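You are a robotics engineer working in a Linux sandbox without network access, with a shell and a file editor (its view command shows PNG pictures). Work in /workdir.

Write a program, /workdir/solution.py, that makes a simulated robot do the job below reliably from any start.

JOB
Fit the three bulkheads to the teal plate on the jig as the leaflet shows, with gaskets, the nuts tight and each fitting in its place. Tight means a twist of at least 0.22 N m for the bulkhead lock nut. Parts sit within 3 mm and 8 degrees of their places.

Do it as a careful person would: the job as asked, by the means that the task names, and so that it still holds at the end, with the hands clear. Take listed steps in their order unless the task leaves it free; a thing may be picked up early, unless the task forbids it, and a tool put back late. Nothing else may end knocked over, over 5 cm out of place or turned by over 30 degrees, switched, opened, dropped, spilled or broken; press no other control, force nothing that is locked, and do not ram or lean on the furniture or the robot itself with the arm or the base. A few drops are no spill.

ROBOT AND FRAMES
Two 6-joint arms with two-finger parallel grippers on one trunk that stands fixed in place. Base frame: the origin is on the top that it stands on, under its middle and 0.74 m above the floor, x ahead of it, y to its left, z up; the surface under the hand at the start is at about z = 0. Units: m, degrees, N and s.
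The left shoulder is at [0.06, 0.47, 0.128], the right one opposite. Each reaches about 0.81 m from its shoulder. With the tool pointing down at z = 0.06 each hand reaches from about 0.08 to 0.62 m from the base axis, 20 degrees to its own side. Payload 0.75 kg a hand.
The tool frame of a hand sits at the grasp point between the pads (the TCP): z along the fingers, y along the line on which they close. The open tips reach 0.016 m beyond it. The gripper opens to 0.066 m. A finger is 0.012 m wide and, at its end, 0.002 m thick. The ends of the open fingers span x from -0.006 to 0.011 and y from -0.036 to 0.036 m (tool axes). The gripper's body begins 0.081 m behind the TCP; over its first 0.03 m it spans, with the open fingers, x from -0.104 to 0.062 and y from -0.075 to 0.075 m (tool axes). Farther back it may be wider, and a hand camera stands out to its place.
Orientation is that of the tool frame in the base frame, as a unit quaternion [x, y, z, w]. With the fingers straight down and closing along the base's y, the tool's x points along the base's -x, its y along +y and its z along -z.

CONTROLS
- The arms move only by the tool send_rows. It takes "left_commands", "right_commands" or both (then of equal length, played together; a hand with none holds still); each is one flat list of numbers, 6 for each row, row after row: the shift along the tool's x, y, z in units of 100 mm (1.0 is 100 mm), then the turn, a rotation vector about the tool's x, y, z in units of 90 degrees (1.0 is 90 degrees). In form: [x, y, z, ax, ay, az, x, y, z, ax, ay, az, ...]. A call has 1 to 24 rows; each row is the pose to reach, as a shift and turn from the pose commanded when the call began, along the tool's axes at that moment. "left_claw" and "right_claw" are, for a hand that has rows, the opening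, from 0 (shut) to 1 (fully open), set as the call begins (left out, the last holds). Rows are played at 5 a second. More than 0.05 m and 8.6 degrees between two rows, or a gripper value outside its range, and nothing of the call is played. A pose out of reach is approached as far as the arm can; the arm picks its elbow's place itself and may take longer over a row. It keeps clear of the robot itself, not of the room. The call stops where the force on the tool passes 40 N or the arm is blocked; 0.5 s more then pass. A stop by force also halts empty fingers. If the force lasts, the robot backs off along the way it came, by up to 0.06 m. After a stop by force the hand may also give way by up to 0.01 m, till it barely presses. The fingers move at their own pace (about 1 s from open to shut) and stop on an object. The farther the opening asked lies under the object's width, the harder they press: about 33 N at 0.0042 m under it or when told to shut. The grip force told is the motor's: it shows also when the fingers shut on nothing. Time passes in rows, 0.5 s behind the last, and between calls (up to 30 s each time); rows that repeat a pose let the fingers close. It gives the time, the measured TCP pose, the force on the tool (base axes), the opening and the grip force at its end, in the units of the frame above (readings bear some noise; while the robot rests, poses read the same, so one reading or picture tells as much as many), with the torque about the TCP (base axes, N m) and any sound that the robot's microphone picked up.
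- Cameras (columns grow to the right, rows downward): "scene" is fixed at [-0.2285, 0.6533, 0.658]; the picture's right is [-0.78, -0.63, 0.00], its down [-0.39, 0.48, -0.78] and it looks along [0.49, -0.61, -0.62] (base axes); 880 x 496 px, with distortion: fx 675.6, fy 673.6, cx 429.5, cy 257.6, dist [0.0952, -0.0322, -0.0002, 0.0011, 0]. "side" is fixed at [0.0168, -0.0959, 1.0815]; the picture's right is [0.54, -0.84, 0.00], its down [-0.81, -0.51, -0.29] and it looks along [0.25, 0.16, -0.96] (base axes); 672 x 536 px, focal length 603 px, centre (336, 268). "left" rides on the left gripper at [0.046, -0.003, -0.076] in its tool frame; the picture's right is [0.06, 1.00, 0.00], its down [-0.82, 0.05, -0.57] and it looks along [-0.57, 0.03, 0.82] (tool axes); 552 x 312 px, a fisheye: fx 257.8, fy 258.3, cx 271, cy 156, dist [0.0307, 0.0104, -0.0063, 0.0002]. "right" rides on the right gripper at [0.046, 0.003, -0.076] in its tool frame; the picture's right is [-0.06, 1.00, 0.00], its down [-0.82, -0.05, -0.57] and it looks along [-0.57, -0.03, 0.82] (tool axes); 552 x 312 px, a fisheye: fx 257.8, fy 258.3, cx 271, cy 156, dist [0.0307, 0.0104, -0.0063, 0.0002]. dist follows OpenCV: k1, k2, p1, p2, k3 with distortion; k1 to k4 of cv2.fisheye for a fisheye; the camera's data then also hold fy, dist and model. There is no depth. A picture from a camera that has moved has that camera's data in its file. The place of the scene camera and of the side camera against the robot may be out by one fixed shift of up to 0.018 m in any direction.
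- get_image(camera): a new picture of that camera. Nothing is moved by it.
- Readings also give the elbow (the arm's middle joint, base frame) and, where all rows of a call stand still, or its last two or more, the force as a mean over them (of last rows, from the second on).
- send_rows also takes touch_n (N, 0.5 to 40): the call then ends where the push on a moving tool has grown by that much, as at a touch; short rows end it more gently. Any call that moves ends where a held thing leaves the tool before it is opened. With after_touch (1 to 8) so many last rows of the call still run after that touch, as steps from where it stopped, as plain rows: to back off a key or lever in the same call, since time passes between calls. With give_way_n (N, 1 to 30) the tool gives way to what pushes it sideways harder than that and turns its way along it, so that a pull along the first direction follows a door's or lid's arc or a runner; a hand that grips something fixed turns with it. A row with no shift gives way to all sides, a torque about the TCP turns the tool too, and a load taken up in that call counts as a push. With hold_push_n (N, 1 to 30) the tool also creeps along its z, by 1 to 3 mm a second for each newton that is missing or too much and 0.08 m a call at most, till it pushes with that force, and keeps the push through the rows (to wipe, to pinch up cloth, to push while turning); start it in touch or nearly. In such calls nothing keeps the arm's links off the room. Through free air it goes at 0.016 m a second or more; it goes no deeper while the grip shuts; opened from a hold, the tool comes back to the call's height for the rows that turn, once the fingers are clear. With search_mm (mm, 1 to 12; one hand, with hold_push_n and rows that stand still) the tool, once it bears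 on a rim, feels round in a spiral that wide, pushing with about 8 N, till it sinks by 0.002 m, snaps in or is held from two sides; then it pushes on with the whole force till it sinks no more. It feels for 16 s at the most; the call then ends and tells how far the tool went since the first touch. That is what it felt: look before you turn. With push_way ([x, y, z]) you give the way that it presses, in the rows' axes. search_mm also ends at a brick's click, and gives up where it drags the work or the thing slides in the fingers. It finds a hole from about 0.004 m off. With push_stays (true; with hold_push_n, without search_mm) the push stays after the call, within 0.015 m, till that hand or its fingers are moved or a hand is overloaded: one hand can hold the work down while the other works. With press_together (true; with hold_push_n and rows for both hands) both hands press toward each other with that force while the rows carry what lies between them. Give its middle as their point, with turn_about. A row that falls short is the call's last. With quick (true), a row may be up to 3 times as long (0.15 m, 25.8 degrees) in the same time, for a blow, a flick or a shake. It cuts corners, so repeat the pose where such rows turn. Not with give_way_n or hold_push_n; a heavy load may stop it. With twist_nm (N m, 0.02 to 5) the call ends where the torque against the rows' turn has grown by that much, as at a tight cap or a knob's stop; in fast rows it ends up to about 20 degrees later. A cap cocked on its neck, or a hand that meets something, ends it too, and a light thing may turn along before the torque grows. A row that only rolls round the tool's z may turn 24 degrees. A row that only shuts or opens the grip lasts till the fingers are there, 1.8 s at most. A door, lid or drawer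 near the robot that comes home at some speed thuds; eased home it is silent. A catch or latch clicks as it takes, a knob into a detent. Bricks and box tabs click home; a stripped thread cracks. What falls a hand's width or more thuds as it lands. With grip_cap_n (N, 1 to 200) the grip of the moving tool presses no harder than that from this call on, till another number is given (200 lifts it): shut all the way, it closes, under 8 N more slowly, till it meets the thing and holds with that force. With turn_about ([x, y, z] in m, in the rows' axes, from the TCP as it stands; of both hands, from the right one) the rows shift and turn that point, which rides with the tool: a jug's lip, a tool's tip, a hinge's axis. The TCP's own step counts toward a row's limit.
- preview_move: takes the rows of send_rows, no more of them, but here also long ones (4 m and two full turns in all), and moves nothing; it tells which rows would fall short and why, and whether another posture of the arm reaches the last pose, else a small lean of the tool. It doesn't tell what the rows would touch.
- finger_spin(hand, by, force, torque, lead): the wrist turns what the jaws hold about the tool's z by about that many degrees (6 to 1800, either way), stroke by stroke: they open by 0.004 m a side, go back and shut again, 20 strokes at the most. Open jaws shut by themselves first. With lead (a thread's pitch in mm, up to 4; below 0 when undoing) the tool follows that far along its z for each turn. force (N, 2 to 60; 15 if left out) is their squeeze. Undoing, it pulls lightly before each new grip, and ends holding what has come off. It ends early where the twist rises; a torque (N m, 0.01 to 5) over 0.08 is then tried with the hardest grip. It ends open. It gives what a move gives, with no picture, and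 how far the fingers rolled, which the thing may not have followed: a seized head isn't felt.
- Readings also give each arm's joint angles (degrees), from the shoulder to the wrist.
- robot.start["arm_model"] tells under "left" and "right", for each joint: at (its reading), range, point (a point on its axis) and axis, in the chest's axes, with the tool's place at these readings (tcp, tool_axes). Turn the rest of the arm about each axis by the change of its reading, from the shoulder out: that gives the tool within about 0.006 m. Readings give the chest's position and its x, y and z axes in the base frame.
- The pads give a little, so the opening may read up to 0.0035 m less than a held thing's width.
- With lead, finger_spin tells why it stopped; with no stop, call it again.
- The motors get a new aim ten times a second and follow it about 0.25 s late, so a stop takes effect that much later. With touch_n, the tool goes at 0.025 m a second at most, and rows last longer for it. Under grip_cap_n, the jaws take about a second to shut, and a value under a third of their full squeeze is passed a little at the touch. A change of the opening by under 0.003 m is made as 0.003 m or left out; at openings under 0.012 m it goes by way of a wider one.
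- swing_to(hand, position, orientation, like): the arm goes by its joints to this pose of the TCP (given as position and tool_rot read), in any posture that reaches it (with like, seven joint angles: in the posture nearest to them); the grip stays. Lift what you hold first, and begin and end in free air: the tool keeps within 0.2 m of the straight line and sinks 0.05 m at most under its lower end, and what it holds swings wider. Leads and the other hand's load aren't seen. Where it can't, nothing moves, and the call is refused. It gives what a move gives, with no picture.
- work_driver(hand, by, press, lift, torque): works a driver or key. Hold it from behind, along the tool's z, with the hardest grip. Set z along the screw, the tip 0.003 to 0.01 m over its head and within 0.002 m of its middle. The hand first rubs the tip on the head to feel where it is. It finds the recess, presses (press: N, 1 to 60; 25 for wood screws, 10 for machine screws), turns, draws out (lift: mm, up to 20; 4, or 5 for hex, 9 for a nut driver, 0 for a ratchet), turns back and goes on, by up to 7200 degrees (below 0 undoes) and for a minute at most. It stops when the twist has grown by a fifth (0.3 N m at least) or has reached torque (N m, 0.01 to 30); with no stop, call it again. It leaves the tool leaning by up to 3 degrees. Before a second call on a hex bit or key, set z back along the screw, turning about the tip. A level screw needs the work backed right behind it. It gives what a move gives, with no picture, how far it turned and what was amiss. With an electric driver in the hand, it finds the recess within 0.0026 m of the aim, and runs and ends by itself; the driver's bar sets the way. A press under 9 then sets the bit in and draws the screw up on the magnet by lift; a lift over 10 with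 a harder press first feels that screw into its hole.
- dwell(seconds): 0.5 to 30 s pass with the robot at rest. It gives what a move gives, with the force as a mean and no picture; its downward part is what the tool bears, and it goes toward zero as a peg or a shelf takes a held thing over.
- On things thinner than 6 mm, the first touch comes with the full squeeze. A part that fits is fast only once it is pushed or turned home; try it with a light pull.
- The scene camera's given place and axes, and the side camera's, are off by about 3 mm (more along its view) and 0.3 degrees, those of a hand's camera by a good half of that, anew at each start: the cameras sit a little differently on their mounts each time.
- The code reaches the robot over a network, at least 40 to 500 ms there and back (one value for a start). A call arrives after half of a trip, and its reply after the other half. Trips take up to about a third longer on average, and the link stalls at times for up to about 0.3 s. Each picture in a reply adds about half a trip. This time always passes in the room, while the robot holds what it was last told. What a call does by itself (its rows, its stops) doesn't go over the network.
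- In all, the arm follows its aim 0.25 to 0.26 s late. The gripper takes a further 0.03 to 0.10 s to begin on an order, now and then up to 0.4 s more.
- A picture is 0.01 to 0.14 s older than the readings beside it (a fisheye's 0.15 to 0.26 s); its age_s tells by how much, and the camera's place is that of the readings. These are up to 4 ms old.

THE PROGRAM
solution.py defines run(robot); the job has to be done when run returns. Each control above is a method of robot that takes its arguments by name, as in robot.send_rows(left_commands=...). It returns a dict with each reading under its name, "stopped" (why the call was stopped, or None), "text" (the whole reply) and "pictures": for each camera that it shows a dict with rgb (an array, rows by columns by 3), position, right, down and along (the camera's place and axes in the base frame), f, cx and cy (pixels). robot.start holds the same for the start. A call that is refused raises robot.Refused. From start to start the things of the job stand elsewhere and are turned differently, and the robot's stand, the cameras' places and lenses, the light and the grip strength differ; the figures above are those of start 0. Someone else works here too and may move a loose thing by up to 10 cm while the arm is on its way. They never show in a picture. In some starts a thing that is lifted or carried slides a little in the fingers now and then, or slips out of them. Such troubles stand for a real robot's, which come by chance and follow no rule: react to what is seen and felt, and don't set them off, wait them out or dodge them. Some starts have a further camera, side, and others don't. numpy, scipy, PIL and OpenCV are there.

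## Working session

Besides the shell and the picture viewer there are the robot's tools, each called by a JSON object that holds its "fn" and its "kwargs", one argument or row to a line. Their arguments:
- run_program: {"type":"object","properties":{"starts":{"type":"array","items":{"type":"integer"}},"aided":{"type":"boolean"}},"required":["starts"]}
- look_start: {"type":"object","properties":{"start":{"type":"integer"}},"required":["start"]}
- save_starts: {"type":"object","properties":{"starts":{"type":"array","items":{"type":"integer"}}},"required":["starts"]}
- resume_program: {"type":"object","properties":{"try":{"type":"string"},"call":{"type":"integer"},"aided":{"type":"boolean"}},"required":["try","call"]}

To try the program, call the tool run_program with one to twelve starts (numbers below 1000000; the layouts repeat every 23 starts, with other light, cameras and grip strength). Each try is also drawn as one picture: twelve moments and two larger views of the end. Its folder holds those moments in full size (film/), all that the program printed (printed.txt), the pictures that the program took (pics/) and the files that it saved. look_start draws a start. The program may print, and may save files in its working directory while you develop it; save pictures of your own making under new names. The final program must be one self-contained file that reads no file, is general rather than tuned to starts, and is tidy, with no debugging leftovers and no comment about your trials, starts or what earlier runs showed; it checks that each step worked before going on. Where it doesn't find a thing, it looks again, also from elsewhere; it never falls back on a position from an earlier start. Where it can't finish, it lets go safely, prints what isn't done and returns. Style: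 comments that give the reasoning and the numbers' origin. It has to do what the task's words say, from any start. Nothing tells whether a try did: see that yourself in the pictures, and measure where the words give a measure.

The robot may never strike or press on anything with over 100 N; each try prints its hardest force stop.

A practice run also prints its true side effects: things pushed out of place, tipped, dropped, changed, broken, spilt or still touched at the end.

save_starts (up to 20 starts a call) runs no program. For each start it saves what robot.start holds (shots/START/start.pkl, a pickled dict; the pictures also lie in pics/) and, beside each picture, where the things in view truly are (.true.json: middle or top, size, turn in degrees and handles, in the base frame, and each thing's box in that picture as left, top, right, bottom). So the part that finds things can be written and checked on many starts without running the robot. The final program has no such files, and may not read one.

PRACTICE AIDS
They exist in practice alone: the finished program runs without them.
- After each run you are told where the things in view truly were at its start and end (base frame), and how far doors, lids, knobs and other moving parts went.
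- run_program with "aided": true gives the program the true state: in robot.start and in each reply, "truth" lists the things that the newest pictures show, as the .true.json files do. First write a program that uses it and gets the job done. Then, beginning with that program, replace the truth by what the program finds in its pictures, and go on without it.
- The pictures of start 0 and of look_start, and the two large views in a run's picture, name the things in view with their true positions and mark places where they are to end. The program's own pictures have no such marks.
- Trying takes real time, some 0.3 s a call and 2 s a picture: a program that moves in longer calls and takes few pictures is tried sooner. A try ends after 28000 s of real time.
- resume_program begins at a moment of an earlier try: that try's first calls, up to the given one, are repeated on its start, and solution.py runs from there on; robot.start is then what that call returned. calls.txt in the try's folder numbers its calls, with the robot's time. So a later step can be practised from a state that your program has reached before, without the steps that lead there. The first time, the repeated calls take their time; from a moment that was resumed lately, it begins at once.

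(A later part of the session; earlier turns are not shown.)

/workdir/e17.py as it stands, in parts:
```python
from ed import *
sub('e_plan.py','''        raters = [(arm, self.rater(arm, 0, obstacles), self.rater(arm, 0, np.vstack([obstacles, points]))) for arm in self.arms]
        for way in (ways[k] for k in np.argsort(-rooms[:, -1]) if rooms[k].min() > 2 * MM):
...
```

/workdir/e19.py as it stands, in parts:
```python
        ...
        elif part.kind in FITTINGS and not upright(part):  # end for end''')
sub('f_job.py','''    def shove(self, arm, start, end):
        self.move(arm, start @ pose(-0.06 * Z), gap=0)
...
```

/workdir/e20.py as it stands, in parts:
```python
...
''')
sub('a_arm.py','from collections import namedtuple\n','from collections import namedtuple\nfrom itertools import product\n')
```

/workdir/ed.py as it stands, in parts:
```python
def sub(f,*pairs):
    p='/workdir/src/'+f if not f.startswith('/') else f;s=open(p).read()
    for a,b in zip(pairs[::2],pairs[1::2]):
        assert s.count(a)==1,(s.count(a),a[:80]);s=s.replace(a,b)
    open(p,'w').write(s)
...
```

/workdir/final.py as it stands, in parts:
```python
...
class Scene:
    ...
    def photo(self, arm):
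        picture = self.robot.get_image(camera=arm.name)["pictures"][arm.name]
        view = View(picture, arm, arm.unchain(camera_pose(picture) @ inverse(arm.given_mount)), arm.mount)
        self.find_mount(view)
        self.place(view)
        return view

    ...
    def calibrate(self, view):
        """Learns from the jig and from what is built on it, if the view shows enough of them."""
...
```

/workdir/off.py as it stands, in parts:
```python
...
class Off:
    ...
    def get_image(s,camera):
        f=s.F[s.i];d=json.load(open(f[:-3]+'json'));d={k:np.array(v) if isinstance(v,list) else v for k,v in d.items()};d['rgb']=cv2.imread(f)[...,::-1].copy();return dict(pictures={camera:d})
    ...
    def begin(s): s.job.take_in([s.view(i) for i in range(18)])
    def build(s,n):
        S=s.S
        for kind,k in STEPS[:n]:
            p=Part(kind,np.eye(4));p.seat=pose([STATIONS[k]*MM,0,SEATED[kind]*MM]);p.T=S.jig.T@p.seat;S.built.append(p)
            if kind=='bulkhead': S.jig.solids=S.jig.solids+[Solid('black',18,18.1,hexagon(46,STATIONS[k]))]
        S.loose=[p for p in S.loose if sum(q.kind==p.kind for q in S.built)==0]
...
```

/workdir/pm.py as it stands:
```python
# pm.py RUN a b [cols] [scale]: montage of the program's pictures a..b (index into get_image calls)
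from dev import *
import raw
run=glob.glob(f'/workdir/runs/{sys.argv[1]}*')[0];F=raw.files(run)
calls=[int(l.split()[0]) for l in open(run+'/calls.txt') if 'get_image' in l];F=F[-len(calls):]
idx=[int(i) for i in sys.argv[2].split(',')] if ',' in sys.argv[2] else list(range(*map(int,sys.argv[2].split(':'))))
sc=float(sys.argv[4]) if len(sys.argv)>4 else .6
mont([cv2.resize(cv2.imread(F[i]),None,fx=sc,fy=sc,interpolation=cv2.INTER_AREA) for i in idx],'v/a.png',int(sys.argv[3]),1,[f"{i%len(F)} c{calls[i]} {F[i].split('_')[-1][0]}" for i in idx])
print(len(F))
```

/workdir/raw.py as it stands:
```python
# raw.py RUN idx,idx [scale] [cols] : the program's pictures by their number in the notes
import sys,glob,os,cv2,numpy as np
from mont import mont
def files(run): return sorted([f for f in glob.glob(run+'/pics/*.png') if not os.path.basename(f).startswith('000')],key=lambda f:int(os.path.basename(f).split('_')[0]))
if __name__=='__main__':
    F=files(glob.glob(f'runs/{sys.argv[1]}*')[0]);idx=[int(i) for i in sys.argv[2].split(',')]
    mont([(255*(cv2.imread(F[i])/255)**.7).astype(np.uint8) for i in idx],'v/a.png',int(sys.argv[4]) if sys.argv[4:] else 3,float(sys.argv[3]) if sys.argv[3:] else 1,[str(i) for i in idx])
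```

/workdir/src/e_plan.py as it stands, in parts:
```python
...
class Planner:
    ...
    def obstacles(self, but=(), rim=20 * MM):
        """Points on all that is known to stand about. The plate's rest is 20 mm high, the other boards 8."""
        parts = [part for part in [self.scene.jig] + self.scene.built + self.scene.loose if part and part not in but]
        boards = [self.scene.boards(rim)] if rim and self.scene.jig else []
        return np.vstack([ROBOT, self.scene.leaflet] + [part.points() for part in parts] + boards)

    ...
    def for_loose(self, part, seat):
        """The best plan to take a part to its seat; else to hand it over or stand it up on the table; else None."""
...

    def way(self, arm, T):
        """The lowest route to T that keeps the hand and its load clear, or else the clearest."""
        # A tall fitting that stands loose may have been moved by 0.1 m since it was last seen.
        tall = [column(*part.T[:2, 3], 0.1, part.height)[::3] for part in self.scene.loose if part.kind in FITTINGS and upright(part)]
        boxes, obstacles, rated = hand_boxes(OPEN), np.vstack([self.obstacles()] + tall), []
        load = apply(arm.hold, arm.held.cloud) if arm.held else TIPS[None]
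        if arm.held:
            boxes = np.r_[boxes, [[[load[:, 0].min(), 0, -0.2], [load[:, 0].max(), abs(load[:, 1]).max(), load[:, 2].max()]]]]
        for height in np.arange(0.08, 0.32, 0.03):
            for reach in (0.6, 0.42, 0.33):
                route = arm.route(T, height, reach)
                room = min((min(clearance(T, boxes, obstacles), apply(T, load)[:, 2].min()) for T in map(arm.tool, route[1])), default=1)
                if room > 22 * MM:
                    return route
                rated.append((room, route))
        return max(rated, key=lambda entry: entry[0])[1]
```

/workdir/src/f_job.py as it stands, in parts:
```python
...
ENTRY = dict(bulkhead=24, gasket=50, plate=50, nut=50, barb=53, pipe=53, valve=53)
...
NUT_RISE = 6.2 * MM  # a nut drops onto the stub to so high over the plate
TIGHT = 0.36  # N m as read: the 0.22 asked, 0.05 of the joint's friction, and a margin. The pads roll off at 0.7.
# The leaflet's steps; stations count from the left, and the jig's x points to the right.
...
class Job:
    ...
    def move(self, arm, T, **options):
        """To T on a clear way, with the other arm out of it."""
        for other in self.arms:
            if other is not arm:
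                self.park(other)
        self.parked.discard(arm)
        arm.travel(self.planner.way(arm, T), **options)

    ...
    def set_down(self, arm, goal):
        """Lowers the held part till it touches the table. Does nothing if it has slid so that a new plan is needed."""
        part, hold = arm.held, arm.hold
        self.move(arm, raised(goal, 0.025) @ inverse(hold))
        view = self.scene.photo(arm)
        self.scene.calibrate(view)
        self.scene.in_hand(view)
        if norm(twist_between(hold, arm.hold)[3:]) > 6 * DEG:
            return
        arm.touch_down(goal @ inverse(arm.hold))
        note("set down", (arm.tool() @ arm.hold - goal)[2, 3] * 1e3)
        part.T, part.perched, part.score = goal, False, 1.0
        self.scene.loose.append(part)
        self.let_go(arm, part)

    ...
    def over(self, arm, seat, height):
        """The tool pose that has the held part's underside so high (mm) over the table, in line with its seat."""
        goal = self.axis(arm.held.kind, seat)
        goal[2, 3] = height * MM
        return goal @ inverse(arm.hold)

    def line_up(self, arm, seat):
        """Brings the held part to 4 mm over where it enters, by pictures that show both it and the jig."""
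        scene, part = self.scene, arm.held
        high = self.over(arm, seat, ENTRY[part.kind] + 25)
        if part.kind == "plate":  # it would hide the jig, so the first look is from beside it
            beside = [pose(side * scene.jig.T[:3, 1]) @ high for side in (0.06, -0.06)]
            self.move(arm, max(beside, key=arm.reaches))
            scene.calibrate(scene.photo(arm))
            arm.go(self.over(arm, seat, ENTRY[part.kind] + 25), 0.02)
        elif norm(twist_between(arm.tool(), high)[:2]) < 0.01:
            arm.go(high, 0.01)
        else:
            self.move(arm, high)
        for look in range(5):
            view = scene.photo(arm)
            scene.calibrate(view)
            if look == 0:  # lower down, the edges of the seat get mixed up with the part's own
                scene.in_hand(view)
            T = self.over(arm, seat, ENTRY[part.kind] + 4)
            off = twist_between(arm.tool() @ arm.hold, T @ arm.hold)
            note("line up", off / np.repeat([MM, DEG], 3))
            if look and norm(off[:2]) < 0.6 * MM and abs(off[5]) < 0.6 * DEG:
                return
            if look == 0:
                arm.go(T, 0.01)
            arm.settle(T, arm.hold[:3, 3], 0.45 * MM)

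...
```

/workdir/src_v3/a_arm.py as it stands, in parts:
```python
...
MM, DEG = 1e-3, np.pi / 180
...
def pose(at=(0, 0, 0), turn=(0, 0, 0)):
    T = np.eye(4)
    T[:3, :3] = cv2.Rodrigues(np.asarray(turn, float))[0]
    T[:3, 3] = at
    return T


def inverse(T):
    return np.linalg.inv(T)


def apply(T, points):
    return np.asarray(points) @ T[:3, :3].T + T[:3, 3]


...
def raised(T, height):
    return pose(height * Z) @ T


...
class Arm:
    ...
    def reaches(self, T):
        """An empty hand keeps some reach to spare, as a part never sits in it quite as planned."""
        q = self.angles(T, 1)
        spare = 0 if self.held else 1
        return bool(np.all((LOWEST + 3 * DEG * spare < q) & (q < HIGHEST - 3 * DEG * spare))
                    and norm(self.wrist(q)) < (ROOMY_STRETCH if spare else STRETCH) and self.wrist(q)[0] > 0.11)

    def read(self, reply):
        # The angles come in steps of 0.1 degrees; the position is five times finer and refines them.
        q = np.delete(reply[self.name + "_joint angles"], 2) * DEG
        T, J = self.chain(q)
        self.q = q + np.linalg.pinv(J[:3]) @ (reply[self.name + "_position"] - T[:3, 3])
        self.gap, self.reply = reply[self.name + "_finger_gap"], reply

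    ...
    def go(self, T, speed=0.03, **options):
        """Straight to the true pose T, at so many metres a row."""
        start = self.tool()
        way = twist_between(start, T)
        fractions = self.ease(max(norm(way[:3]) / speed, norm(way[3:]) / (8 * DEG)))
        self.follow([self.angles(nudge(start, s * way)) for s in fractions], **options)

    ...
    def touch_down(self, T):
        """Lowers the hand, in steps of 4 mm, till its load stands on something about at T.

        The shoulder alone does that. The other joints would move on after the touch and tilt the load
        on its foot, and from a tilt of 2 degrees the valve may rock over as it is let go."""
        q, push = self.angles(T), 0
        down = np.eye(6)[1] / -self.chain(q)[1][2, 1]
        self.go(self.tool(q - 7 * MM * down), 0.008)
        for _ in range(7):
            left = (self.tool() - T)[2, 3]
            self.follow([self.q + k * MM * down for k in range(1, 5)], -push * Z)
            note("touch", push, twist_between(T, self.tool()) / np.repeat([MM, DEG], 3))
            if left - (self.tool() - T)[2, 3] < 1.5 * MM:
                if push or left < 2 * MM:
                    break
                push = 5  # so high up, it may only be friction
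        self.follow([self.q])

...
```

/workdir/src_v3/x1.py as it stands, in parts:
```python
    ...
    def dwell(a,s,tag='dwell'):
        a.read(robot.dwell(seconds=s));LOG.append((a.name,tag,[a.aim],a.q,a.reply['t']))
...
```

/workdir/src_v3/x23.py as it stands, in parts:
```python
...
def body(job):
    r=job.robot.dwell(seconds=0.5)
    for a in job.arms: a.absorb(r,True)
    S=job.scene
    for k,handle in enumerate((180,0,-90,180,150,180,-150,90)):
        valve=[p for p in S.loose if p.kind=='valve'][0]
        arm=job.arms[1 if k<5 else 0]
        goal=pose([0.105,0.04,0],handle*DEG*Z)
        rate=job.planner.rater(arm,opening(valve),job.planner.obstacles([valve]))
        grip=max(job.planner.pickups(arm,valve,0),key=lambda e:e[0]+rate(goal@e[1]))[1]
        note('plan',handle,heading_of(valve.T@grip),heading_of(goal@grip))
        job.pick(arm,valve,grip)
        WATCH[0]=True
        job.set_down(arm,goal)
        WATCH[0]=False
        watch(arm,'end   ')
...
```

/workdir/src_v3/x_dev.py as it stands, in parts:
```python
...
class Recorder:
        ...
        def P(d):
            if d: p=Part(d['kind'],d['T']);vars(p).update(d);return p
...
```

View /workdir/v/c.png

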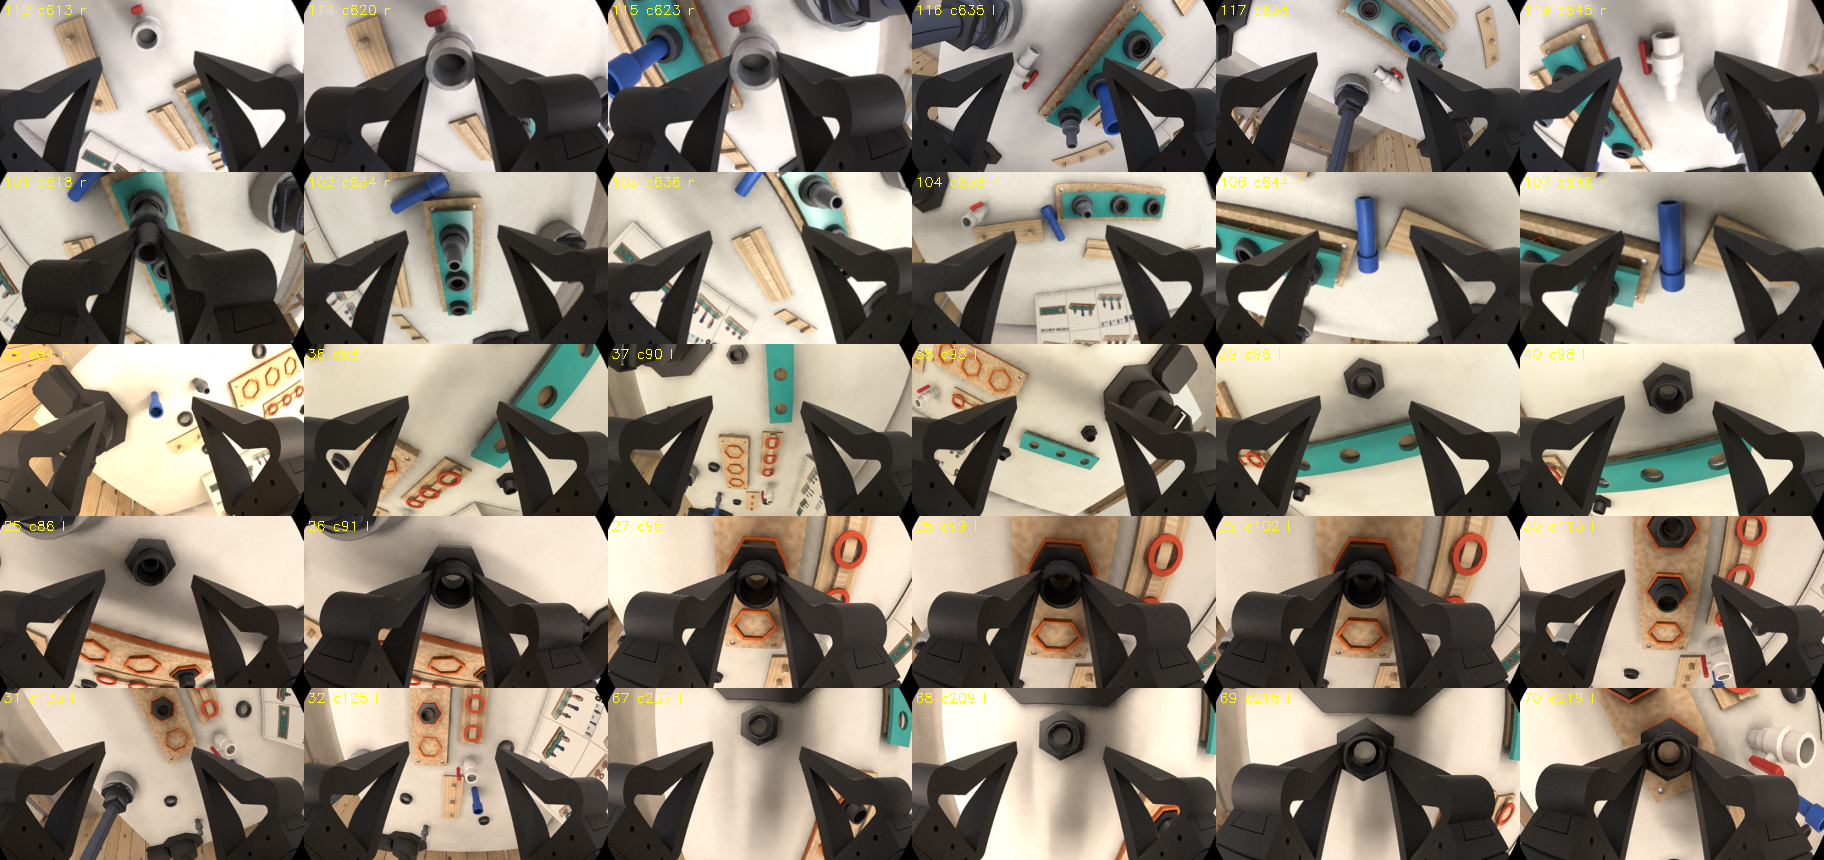

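```bash
cd /workdir && sed -n 618,640p runs/055_start2049/calls.txt | tr '\n' ';'; echo; python pm.py 055_start2049 113,114,115,116,117,118 3 0.9 >/dev/null && cp v/a.png v/b1.png; grep get_image runs/055_start2043/calls.txt | awk '{print NR-1":"$1"@"$2}' | sed -n '60,104p' | tr '\n' ' '; ls runs/055_start2043/film; python - <<'EOF'
import cv2,glob,numpy as np
F=sorted(glob.glob('/workdir/runs/055_start2043/film/*.png'))
ims=[]
for f in F[:12]:
    im=cv2.imread(f);h,w=im.shape[:2];im=im[int(h*.15):int(h*.8),int(w*.3):int(w*.8)];im=cv2.resize(im,(400,290));cv2.putText(im,f.split('/')[-1],(4,14),0,.5,(0,255,255),1);ims.append(im)
cv2.imwrite('/workdir/v/b2.png',np.vstack([np.hstack(ims[i:i+4]) for i in(0,4,8)]))
EOF
```

```text
618 1228.4 s send_rows;619 1230.5 s send_rows;620 1230.7 s get_image;621 1232.2 s send_rows;622 1237.1 s send_rows;623 1237.3 s get_image;624 1239.5 s send_rows;625 1241.5 s send_rows;626 1243.4 s send_rows;627 1244.7 s send_rows;628 1246.2 s send_rows;629 1248.3 s send_rows;630 1249.7 s send_rows;631 1253.4 s send_rows;632 1256.9 s send_rows;633 1260.2 s send_rows;634 1263.5 s send_rows;635 1263.7 s get_image;636 1270.3 s send_rows;637 1273.2 s send_rows;638 1273.4 s get_image;639 1276.2 s send_rows;640 1276.4 s get_image;
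59:267@451.2 60:269@452.7 61:277@465.2 62:280@472.3 63:286@489.1 64:306@521.5 65:312@536.1 66:314@538.5 67:320@547.0 68:324@558.8 69:326@561.1 70:340@578.2 71:343@580.8 72:354@600.3 73:360@616.6 74:362@618.8 75:369@628.6 76:373@638.7 77:385@667.4 78:387@669.5 79:396@681.8 80:399@686.8 81:401@688.7 82:446@815.7 83:449@822.9 84:451@825.2 85:457@833.9 86:460@841.3 87:463@844.6 88:511@973.1 89:516@987.8 90:519@992.8 91:521@994.9 92:531@1008.4 93:535@1017.2 94:543@1026.4 95:546@1029.1 96:600@1153.6 97:603@1161.0 98:605@1163.3 99:610@1171.1 100:613@1176.2 101:618@1181.9 102:634@1209.2 103:636@1213.2 00_0s.png
01_56s.png
02_106s.png
03_174s.png
04_244s.png
05_377s.png
06_519s.png
07_752s.png
08_890s.png
09_1096s.png
10_1283s.png
11_1500s.png
```

View /workdir/v/b1.png

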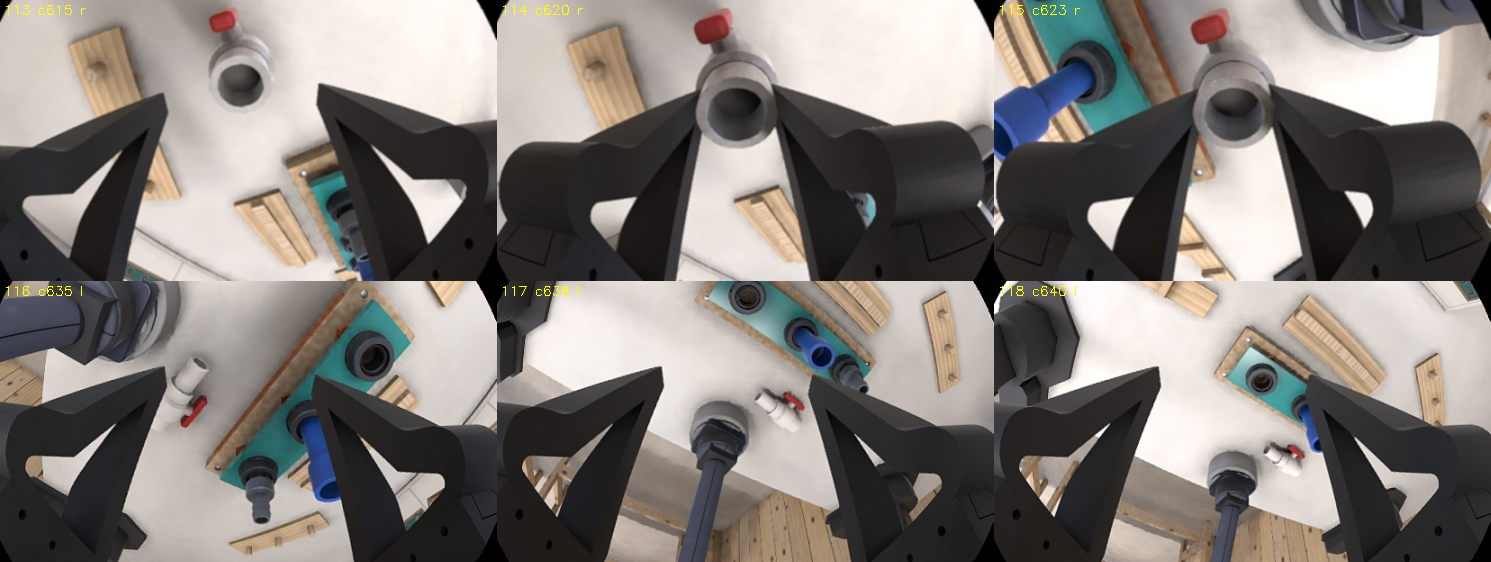

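View /workdir/v/b2.png

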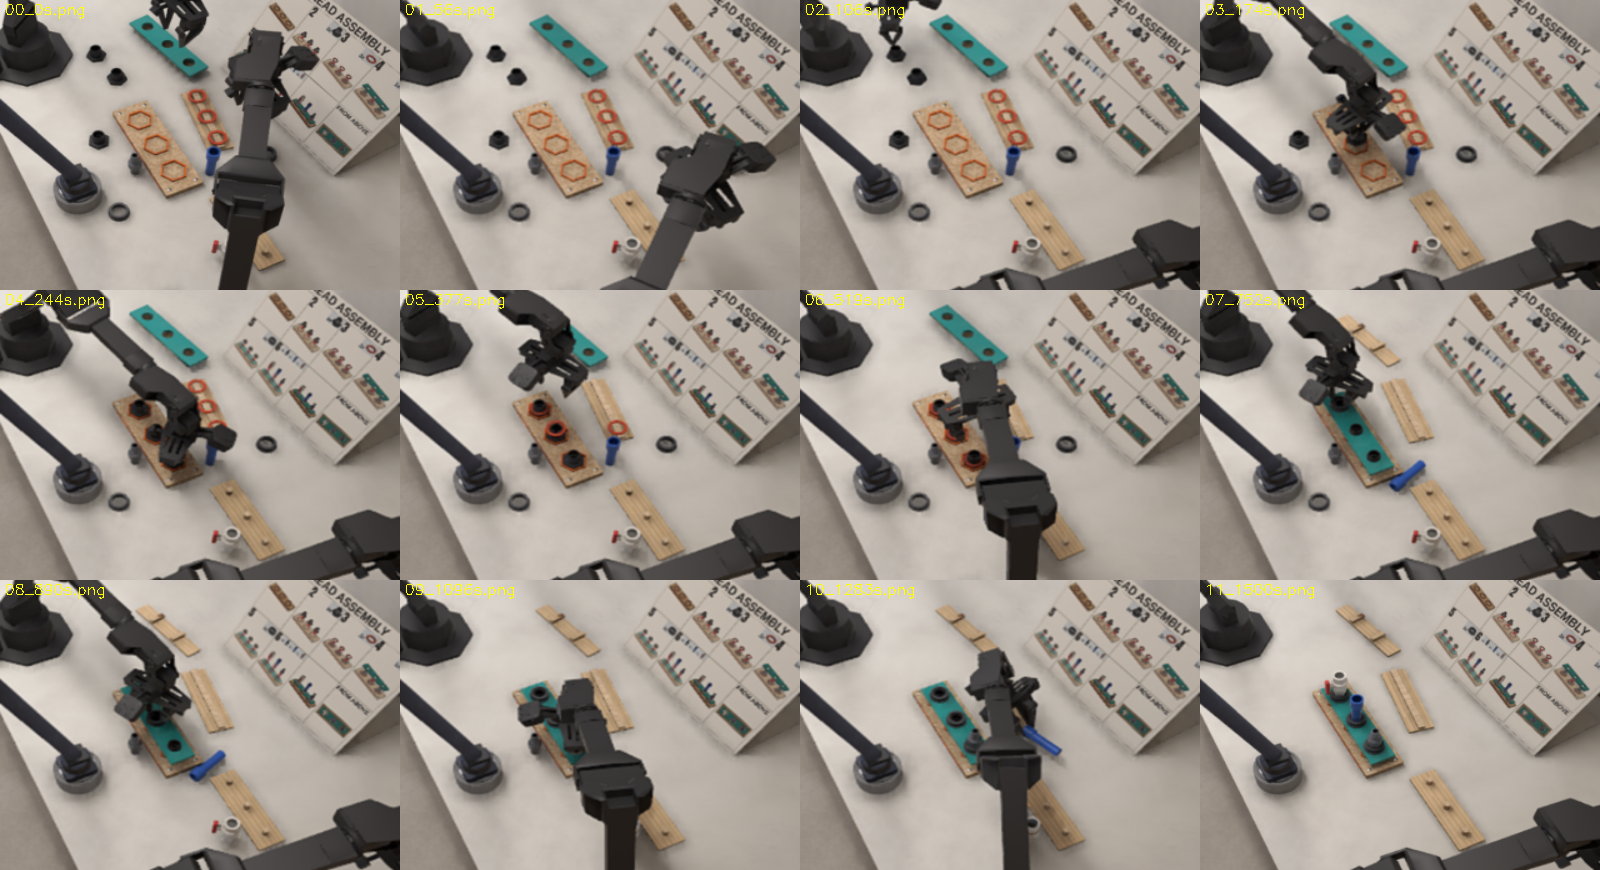

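```bash
cd /workdir && python pm.py 055_start2043 63:72 3 0.7 >/dev/null; cat > solution.py <<'EOF'
def run(robot):
    def tr(tag):
        for cam in ('right','scene'):
            r=robot.get_image(camera=cam)
            t=[t for t in r.get('truth',[]) if t['name']=='drain valve']
            if t:
                print(tag,cam,{k:v for k,v in t[0].items() if k in('centre','tilt','yaw','size')},[(k,r.get(k)) for k in('right_position','right_tool_rot','right_finger_gap','right_contact_force') if k in r]);break
    print([(k,robot.start.get(k)) for k in('right_position','right_tool_rot','right_finger_gap','right_contact_force','right_finger_force')])
    tr('before')
    r=robot.send_rows(right_commands=[0.0]*18,right_claw=51/66);print(r['right_position'],r['right_contact_force'],r['text'][-200:])
    tr('after')
    robot.dwell(seconds=1);tr('later')
    r=robot.send_rows(right_commands=[0,0,-0.05,0,0,0,0,0,-0.15,0,0,0,0,0,-0.25,0,0,0,0,0,-0.31,0,0,0]);print(r['right_position']);tr('up')
EOF
```

```text
(no output)
```

View /workdir/v/a.png

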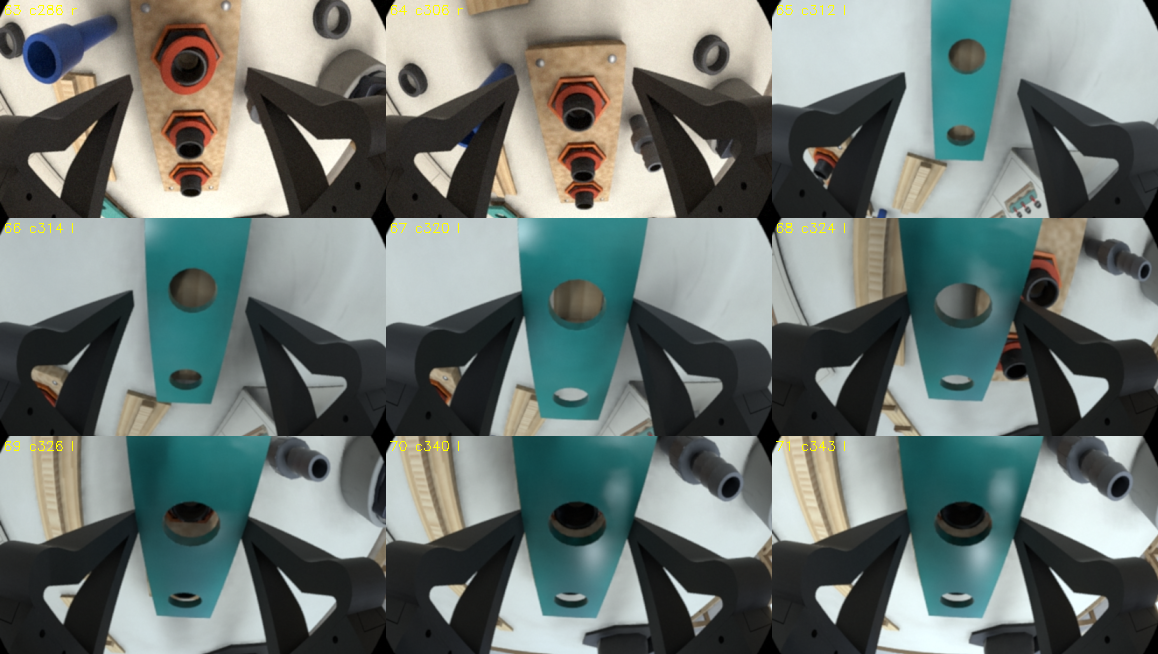

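{"fn": "resume_program", "kwargs": {
  "try": "055_start2049",
  "call": 627,
  "aided": true
}}

```text
start 2049: the program ran to its end; ended at 1251 s after 7 calls; force stops 0; side effects: none; picture: runs/056_start2049/film.png
truly, at the start (base frame, m): bulkhead plate middle [0.25, 0.306, 0.024], turned -91.0 degrees; small bulkhead middle [0.121, 0.145, 0.016], turned -59.0 degrees; bulkhead gasket middle [0.31, 0.066, 0.019], turned -92.0 degrees; small bulkhead middle [0.385, 0.342, 0.016], turned -12.0 degrees; bulkhead gasket middle [0.308, -0.004, 0.019], turned -92.0 degrees; small bulkhead middle [0.156, 0.309, 0.016], turned 153.0 degrees; bulkhead gasket middle [0.305, -0.074, 0.019], turned -92.0 degrees; drain valve middle [0.236, -0.269, 0.044], turned -11.0 degrees; overflow pipe middle [0.369, -0.214, 0.056], turned -174.0 degrees; return barb middle [0.392, 0.031, 0.037], turned -55.0 degrees; bulkhead lock nut middle [0.328, -0.452, 0.008], turned 159.0 degrees; bulkhead lock nut middle [-0.017, -0.22, 0.008], turned 19.0 degrees; bulkhead lock nut middle [0.221, -0.348, 0.008], turned 33.0 degrees; gasket board middle [0.308, -0.004, 0.009], turned -92.0 degrees; plate rest middle [0.25, 0.306, 0.01], turned -91.0 degrees; bulkhead leaflet middle [0.569, 0.105, 0.133], turned -81.0 degrees
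truly, at the end (base frame, m): bulkhead plate middle [0.208, 0.0, 0.034], turned -90.0 degrees; small bulkhead middle [0.208, -0.085, 0.034], turned -93.0 degrees; bulkhead gasket middle [0.209, 0.085, 0.028], turned -77.0 degrees; small bulkhead middle [0.208, 0.085, 0.034], turned -33.0 degrees; bulkhead gasket middle [0.207, 0.0, 0.028], turned -80.0 degrees; small bulkhead middle [0.208, 0.0, 0.034], turned 147.0 degrees; bulkhead gasket middle [0.208, -0.085, 0.028], turned -116.0 degrees; drain valve middle [0.106, -0.078, 0.015], turned -8.0 degrees; overflow pipe middle [0.208, 0.0, 0.08], turned -143.0 degrees; return barb middle [0.209, -0.085, 0.069], turned -105.0 degrees; bulkhead lock nut middle [0.208, -0.085, 0.045], turned -130.0 degrees; bulkhead lock nut middle [0.208, 0.085, 0.046], turned -133.0 degrees; bulkhead lock nut middle [0.208, 0.0, 0.045], turned 38.0 degrees; gasket board middle [0.308, -0.004, 0.009], turned -92.0 degrees; plate rest middle [0.25, 0.306, 0.01], turned -91.0 degrees; fitting board middle [0.378, -0.248, 0.014], turned -111.0 degrees
[('right_position', [0.1033, 0.0425, 0.088]), ('right_tool_rot', [-0.63, 0.776, 0.01, -0.008]), ('right_finger_gap', 0.0274), ('right_contact_force', [-0.6, 5.5, 0.2]), ('right_finger_force', 32.6)]
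before right {'centre': [0.109, 0.021, 0.045], 'size': [0.036, 0.052, 0.088], 'yaw': -1.0, 'tilt': 2} []
[0.1034, 0.0426, 0.0881] [0.1, 4.2, 0.2] elbow: [0.0811, -0.2517, 0.3418]
right joints allow a turn about the tool's z of: [170.0, -180.0]
chest position: [-0.0, -0.0001, 0.128]
chest axes: [[1.0, 0.0, 0.0], [0.0, 1.0, 0.0], [0.0, 0.0, 1.0]]
after right {'centre': [0.106, -0.078, 0.015], 'size': [0.036, 0.052, 0.088], 'yaw': -8.0, 'tilt': 90} []
later right {'centre': [0.106, -0.078, 0.015], 'size': [0.036, 0.052, 0.088], 'yaw': -8.0, 'tilt': 90} []
[0.1033, 0.0418, 0.1077]
up right {'centre': [0.106, -0.078, 0.015], 'size': [0.036, 0.052, 0.088], 'yaw': -8.0, 'tilt': 90} []
```

```bash
cd /workdir && cp final_v3.py solution.py
```

```text
(no output)
```

```bash
cd /workdir && python - <<'EOF'
from ed import *
sub('f_job.py','''        arm.touch_down(goal @ inverse(arm.hold))
''','''        # The valve rocks over if it is let go 2 degrees away from its heavy handle, but bears far more toward it.
        arm.touch_down(goal @ pose(turn=VALVE_LEAN * (part.kind == "valve") * Y) @ inverse(arm.hold))
''',
'''        if part.kind == "plate":  # it would hide the jig, so the first look is from beside it
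            beside = [pose(side * scene.jig.T[:3, 1]) @ high for side in (0.06, -0.06)]
            self.move(arm, max(beside, key=arm.reaches))
            scene.calibrate(scene.photo(arm))
            arm.go(self.over(arm, seat, ENTRY[part.kind] + 25), 0.02)
''','''        if part.kind == "plate":  # it would hide the jig, so the first look is from beside it
            beside, lift = self.planner.beside(arm, high)
            self.move(arm, beside)
            scene.calibrate(scene.photo(arm))
            for above in (lift, 0) if lift else (0,):
                arm.go(raised(self.over(arm, seat, ENTRY[part.kind] + 25), above), 0.02)
''',
'''TIGHT = 0.36''','''VALVE_LEAN = 2 * DEG  # toward its handle, when it is stood on the table
TIGHT = 0.36''')
sub('e_plan.py','''    def way(self, arm, T):''','''    def beside(self, arm, T):
        """T shifted 60 mm across the jig and lifted till the held plate is 15 mm over all that stands there, and that lift."""
        sides = []
        for side in (0.06, -0.06):
            shifted = pose(side * self.scene.jig.T[:3, 1]) @ T
            near = apply(inverse(shifted @ arm.hold), self.obstacles())
            under = (abs(near[:, :2]) < np.array([145, 50]) * MM).all(1)  # the plate, and 20 mm round it
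            lift = (near[under, 2] + 15 * MM).max(initial=0)
            sides.append((raised(shifted, lift), lift))
        return max(sides, key=lambda entry: (arm.reaches(entry[0]), -entry[1]))

    def way(self, arm, T):''')
sub('a_arm.py','''        The shoulder alone does that. The other joints would move on after the touch and tilt the load
        on its foot, and from a tilt of 2 degrees the valve may rock over as it is let go."""''',
'''        The shoulder alone does that: the other joints would move on after the touch and tilt the load on its foot."""''')
s=open('src/x23.py').read()
s=s.replace("for k,handle in enumerate((180,0,-90,180,150,180,-150,90)):","global VALVE_LEAN\n    for k,(handle,lean) in enumerate(((-90,2),(180,2),(-90,4),(-90,5.5))):\n        VALVE_LEAN=lean*DEG")
open('src/x23.py','w').write(s)
EOF
cat > t63.py <<'EOF'
from off import *
for n in map(int,sys.argv[1:]):
    o=Off(f'0[34][90]_start{n}');o.begin();S=o.S;o.build(6)
    pl=[p for p in S.loose if p.kind=='plate']
    if not pl: continue
    seat=pose([0,0,30*MM]);plan=o.P.for_loose(pl[0],S.jig.T@seat);arm=plan.arm
    S.loose.remove(pl[0]);arm.held,arm.hold=pl[0],inverse(plan.grip)
    high=o.job.over(arm,inverse(S.jig.T)@plan.goal,75) if plan.seats else None
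    if high is not None:
        T,l=o.P.beside(arm,high);print(n,arm.name,((T-high)[:3,3]*1e3).round(),round(l*1e3),arm.reaches(T),flush=True)
EOF
(python t63.py 1008 1014 1002 1007 1003 1009 > o1.txt 2>&1 &); python mk.py x23 050_start2026 44
```

```text
runs/050_start2026 swept
```

{"fn": "resume_program", "kwargs": {
  "try": "050_start2026",
  "call": 44,
  "aided": true
}}

```text
start 2026: the program ran to its end; ended at 196 s after 76 calls; force stops 0; side effects: none; picture: runs/057_start2026/film.png
truly, at the start (base frame, m): bulkhead plate middle [0.25, 0.306, 0.024], turned -91.0 degrees; small bulkhead middle [0.121, 0.145, 0.016], turned -59.0 degrees; bulkhead gasket middle [0.31, 0.066, 0.019], turned -92.0 degrees; small bulkhead middle [0.385, 0.342, 0.016], turned -12.0 degrees; bulkhead gasket middle [0.308, -0.004, 0.019], turned -92.0 degrees; small bulkhead middle [0.156, 0.309, 0.016], turned 153.0 degrees; bulkhead gasket middle [0.305, -0.074, 0.019], turned -92.0 degrees; drain valve middle [0.236, -0.269, 0.044], turned -11.0 degrees; overflow pipe middle [0.369, -0.214, 0.056], turned -174.0 degrees; return barb middle [0.392, 0.031, 0.037], turned -55.0 degrees; bulkhead lock nut middle [0.328, -0.452, 0.008], turned 159.0 degrees; bulkhead lock nut middle [-0.017, -0.22, 0.008], turned 19.0 degrees; bulkhead lock nut middle [0.221, -0.348, 0.008], turned 33.0 degrees; gasket board middle [0.308, -0.004, 0.009], turned -92.0 degrees; fitting board middle [0.378, -0.248, 0.014], turned -111.0 degrees; plate rest middle [0.25, 0.306, 0.01], turned -91.0 degrees
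truly, at the end (base frame, m): bulkhead plate middle [0.25, 0.306, 0.024], turned -91.0 degrees; small bulkhead middle [0.121, 0.145, 0.016], turned -59.0 degrees; bulkhead gasket middle [0.31, 0.066, 0.019], turned -92.0 degrees; small bulkhead middle [0.385, 0.342, 0.016], turned -12.0 degrees; bulkhead gasket middle [0.308, -0.004, 0.019], turned -92.0 degrees; small bulkhead middle [0.156, 0.309, 0.016], turned 153.0 degrees; bulkhead gasket middle [0.305, -0.074, 0.019], turned -92.0 degrees; drain valve middle [0.109, 0.034, 0.044], turned 1.0 degrees; overflow pipe middle [0.369, -0.214, 0.056], turned -174.0 degrees; return barb middle [0.392, 0.031, 0.037], turned -55.0 degrees; bulkhead lock nut middle [0.328, -0.452, 0.008], turned 159.0 degrees; bulkhead lock nut middle [-0.017, -0.22, 0.008], turned 19.0 degrees; bulkhead lock nut middle [0.221, -0.348, 0.008], turned 33.0 degrees; gasket board middle [0.308, -0.004, 0.009], turned -92.0 degrees; plate rest middle [0.25, 0.306, 0.01], turned -91.0 degrees; fitting board middle [0.378, -0.248, 0.014], turned -111.0 degrees
Traceback (most recent call last):
  File "solution.py", line 2073, in dev_run
    try: body(job)
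         ~~~~^^^^^
  File "solution.py", line 2109, in body
    job.pick(arm,valve,grip)
    ~~~~~~~~^^^^^^^^^^^^^^^^
  File "solution.py", line 1666, in pick
    raise Lost(part)
<run_path>.Lost: lost sight or hold of a valve
```

```bash
cd /workdir && cp final_v3.py solution.py; grep "watch\|plan\|Error\|Lost" runs/057_start2026/notes.txt | cut -c1-150; cat o1.txt
```

```text
#45 p-1 plan -90 h62/l0 h75/l0
#65 p3 watch before h76/l1 model [105.0 38.6 0.8] [-0.0 -1.6] [[0.11, 0.03, 0.044], 1, -1.0]
#67 p3 watch after  h76/l1 model [105.2 39.2 0.8] [-0.1 -1.8] [[0.109, 0.031, 0.044], 0, -1.0]
#69 p3 watch end    h76/l1 model [106.9 38.5 32.7] [-0.2 -1.9] [[0.109, 0.031, 0.044], 0, -1.0]
#69 p3 plan 180 h120/l0 h30/l0
#87 p7 watch before h32/l2 model [105.8 40.3 1.9] [-2.0 -0.1] [[0.101, 0.043, 0.044], 2, -89.0]
#89 p7 watch after  h32/l2 model [105.5 40.2 1.8] [-1.8 -0.1] [[0.103, 0.043, 0.044], 0, -88.0]
#91 p7 watch end    h32/l2 model [104.0 41.2 33.0] [-1.6 -0.2] [[0.103, 0.043, 0.044], 0, -88.0]
#91 p7 plan -90 h30/l0 h120/l0
#107 p11 watch before h120/l4 model [105.8 39.4 1.3] [0.0 -3.7] [[0.111, 0.031, 0.044], 4, 1.0]
#109 p11 watch after  h120/l4 model [105.8 39.8 1.5] [0.0 -3.8] [[0.111, 0.035, 0.044], 0, 1.0]
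#111 p11 watch end    h120/l4 model [107.9 37.0 33.8] [-0.2 -3.9] [[0.111, 0.034, 0.044], 0, 1.0]
#111 p11 plan -90 h90/l0 h90/l0
    raise Lost(part)
<run_path>.Lost: lost sight or hold of a valve
1008 left [-60.  -0.  16.] 16 True
1014 left [60. -0.  0.] 0 True
1007 left [60. -0.  0.] 0 True
1003 left [-60.  -1.  -0.] 0 True
1009 left [60. -0. -0.] 0 True
```

```bash
cd /workdir && grep -n gripped runs/057_start2026/notes.txt | tail; diff -r src src_v3; ls
```

```text
4:#54 p1 gripped valve 27.70 22.30 [-1.4 0.8 -2.3]
18:#76 p5 gripped valve 27.40 22.10 [-0.5 -0.4 -2.0]
31:#98 p9 gripped valve 27.00 21.90 [0.5 -0.4 -1.5]
44:#118 p13 gripped valve 34.60 22.30 [-0.8 0.9 0.8]
diff -r src/a_arm.py src_v3/a_arm.py
288c288,289
<         The shoulder alone does that: the other joints would move on after the touch and tilt the load on its foot."""
---
>         The shoulder alone does that. The other joints would move on after the touch and tilt the load
>         on its foot, and from a tilt of 2 degrees the valve may rock over as it is let go."""
diff -r src/e_plan.py src_v3/e_plan.py
238,248d237
<     def beside(self, arm, T):
<         """T shifted 60 mm across the jig and lifted till the held plate is 15 mm over all that stands there, and that lift."""
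<         sides = []
<         for side in (0.06, -0.06):
<             shifted = pose(side * self.scene.jig.T[:3, 1]) @ T
<             near = apply(inverse(shifted @ arm.hold), self.obstacles())
<             under = (abs(near[:, :2]) < np.array([145, 50]) * MM).all(1)  # the plate, and 20 mm round it
<             lift = (near[under, 2] + 15 * MM).max(initial=0)
<             sides.append((raised(shifted, lift), lift))
<         return max(sides, key=lambda entry: (arm.reaches(entry[0]), -entry[1]))
< 
diff -r src/f_job.py src_v3/f_job.py
10d9
< VALVE_LEAN = 2 * DEG  # toward its handle, when it is stood on the table
188,189c187
<         # The valve rocks over if it is let go 2 degrees away from its heavy handle, but bears far more toward it.
<         arm.touch_down(goal @ pose(turn=VALVE_LEAN * (part.kind == "valve") * Y) @ inverse(arm.hold))
---
>         arm.touch_down(goal @ inverse(arm.hold))
227,228c225,226
<             beside, lift = self.planner.beside(arm, high)
<             self.move(arm, beside)
---
>             beside = [pose(side * scene.jig.T[:3, 1]) @ high for side in (0.06, -0.06)]
>             self.move(arm, max(beside, key=arm.reaches))
230,231c228
<             for above in (lift, 0) if lift else (0,):
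<                 arm.go(raised(self.over(arm, seat, ENTRY[part.kind] + 25), above), 0.02)
---
>             arm.go(self.over(arm, seat, ENTRY[part.kind] + 25), 0.02)
diff -r src/x23.py src_v3/x23.py
19,21c19
<     global VALVE_LEAN
<     for k,(handle,lean) in enumerate(((-90,2),(180,2),(-90,4),(-90,5.5))):
<         VALVE_LEAN=lean*DEG
---
>     for k,handle in enumerate((180,0,-90,180,150,180,-150,90)):
an.py
an1.py
an2.py
an3.py
ba.py
cam.py
ck.py
dev.py
e1.py
e10.py
e11.py
e12.py
e13.py
e14.py
e15.py
e16.py
e17.py
e18.py
e19.py
e2.py
e20.py
e21.py
e3.py
e4.py
e5.py
e6.py
e7.py
e8.py
e9.py
ed.py
eng.py
explore2.py
fin.py
final.py
final_v1.py
final_v2.py
final_v3.py
fing.py
g.sh
geo.py
gn.sh
jigs.pkl
kin.py
lay.py
mk.py
mk.sh
mko.py
mont.py
n.py
o1.txt
o2.txt
off.py
ov.py
pics
plot.py
pm.py
prof.pkl
prof.py
raw.py
replay.py
runs
sf.py
shots
show.py
solution.py
src
src_bak1
src_bak2
src_bak3
src_bak4
src_bak5
src_bak6
src_v1
src_v2
src_v3
start0
t1.py
t10.py
t11.py
t12.py
t13.py
t14.py
t15.py
t16.py
t17.py
t18.py
t19.py
t2.py
t20.py
t21.py
t22.py
t23.py
t24.py
t25.py
t26.py
t3.py
t30.py
t31.py
t32.py
t33.py
t34.py
t35.py
t36.py
t37.py
t38.py
t39.py
t4.py
t40.py
t41.py
t42.py
t5.py
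t50.py
t51.py
t52.py
t53.py
t54.py
t55.py
t56.py
t57.py
t58.py
t59.py
t6.py
t60.py
t61.py
t62.py
t63.py
t7.py
t8.py
t9.py
tv.py
un.py
v
```

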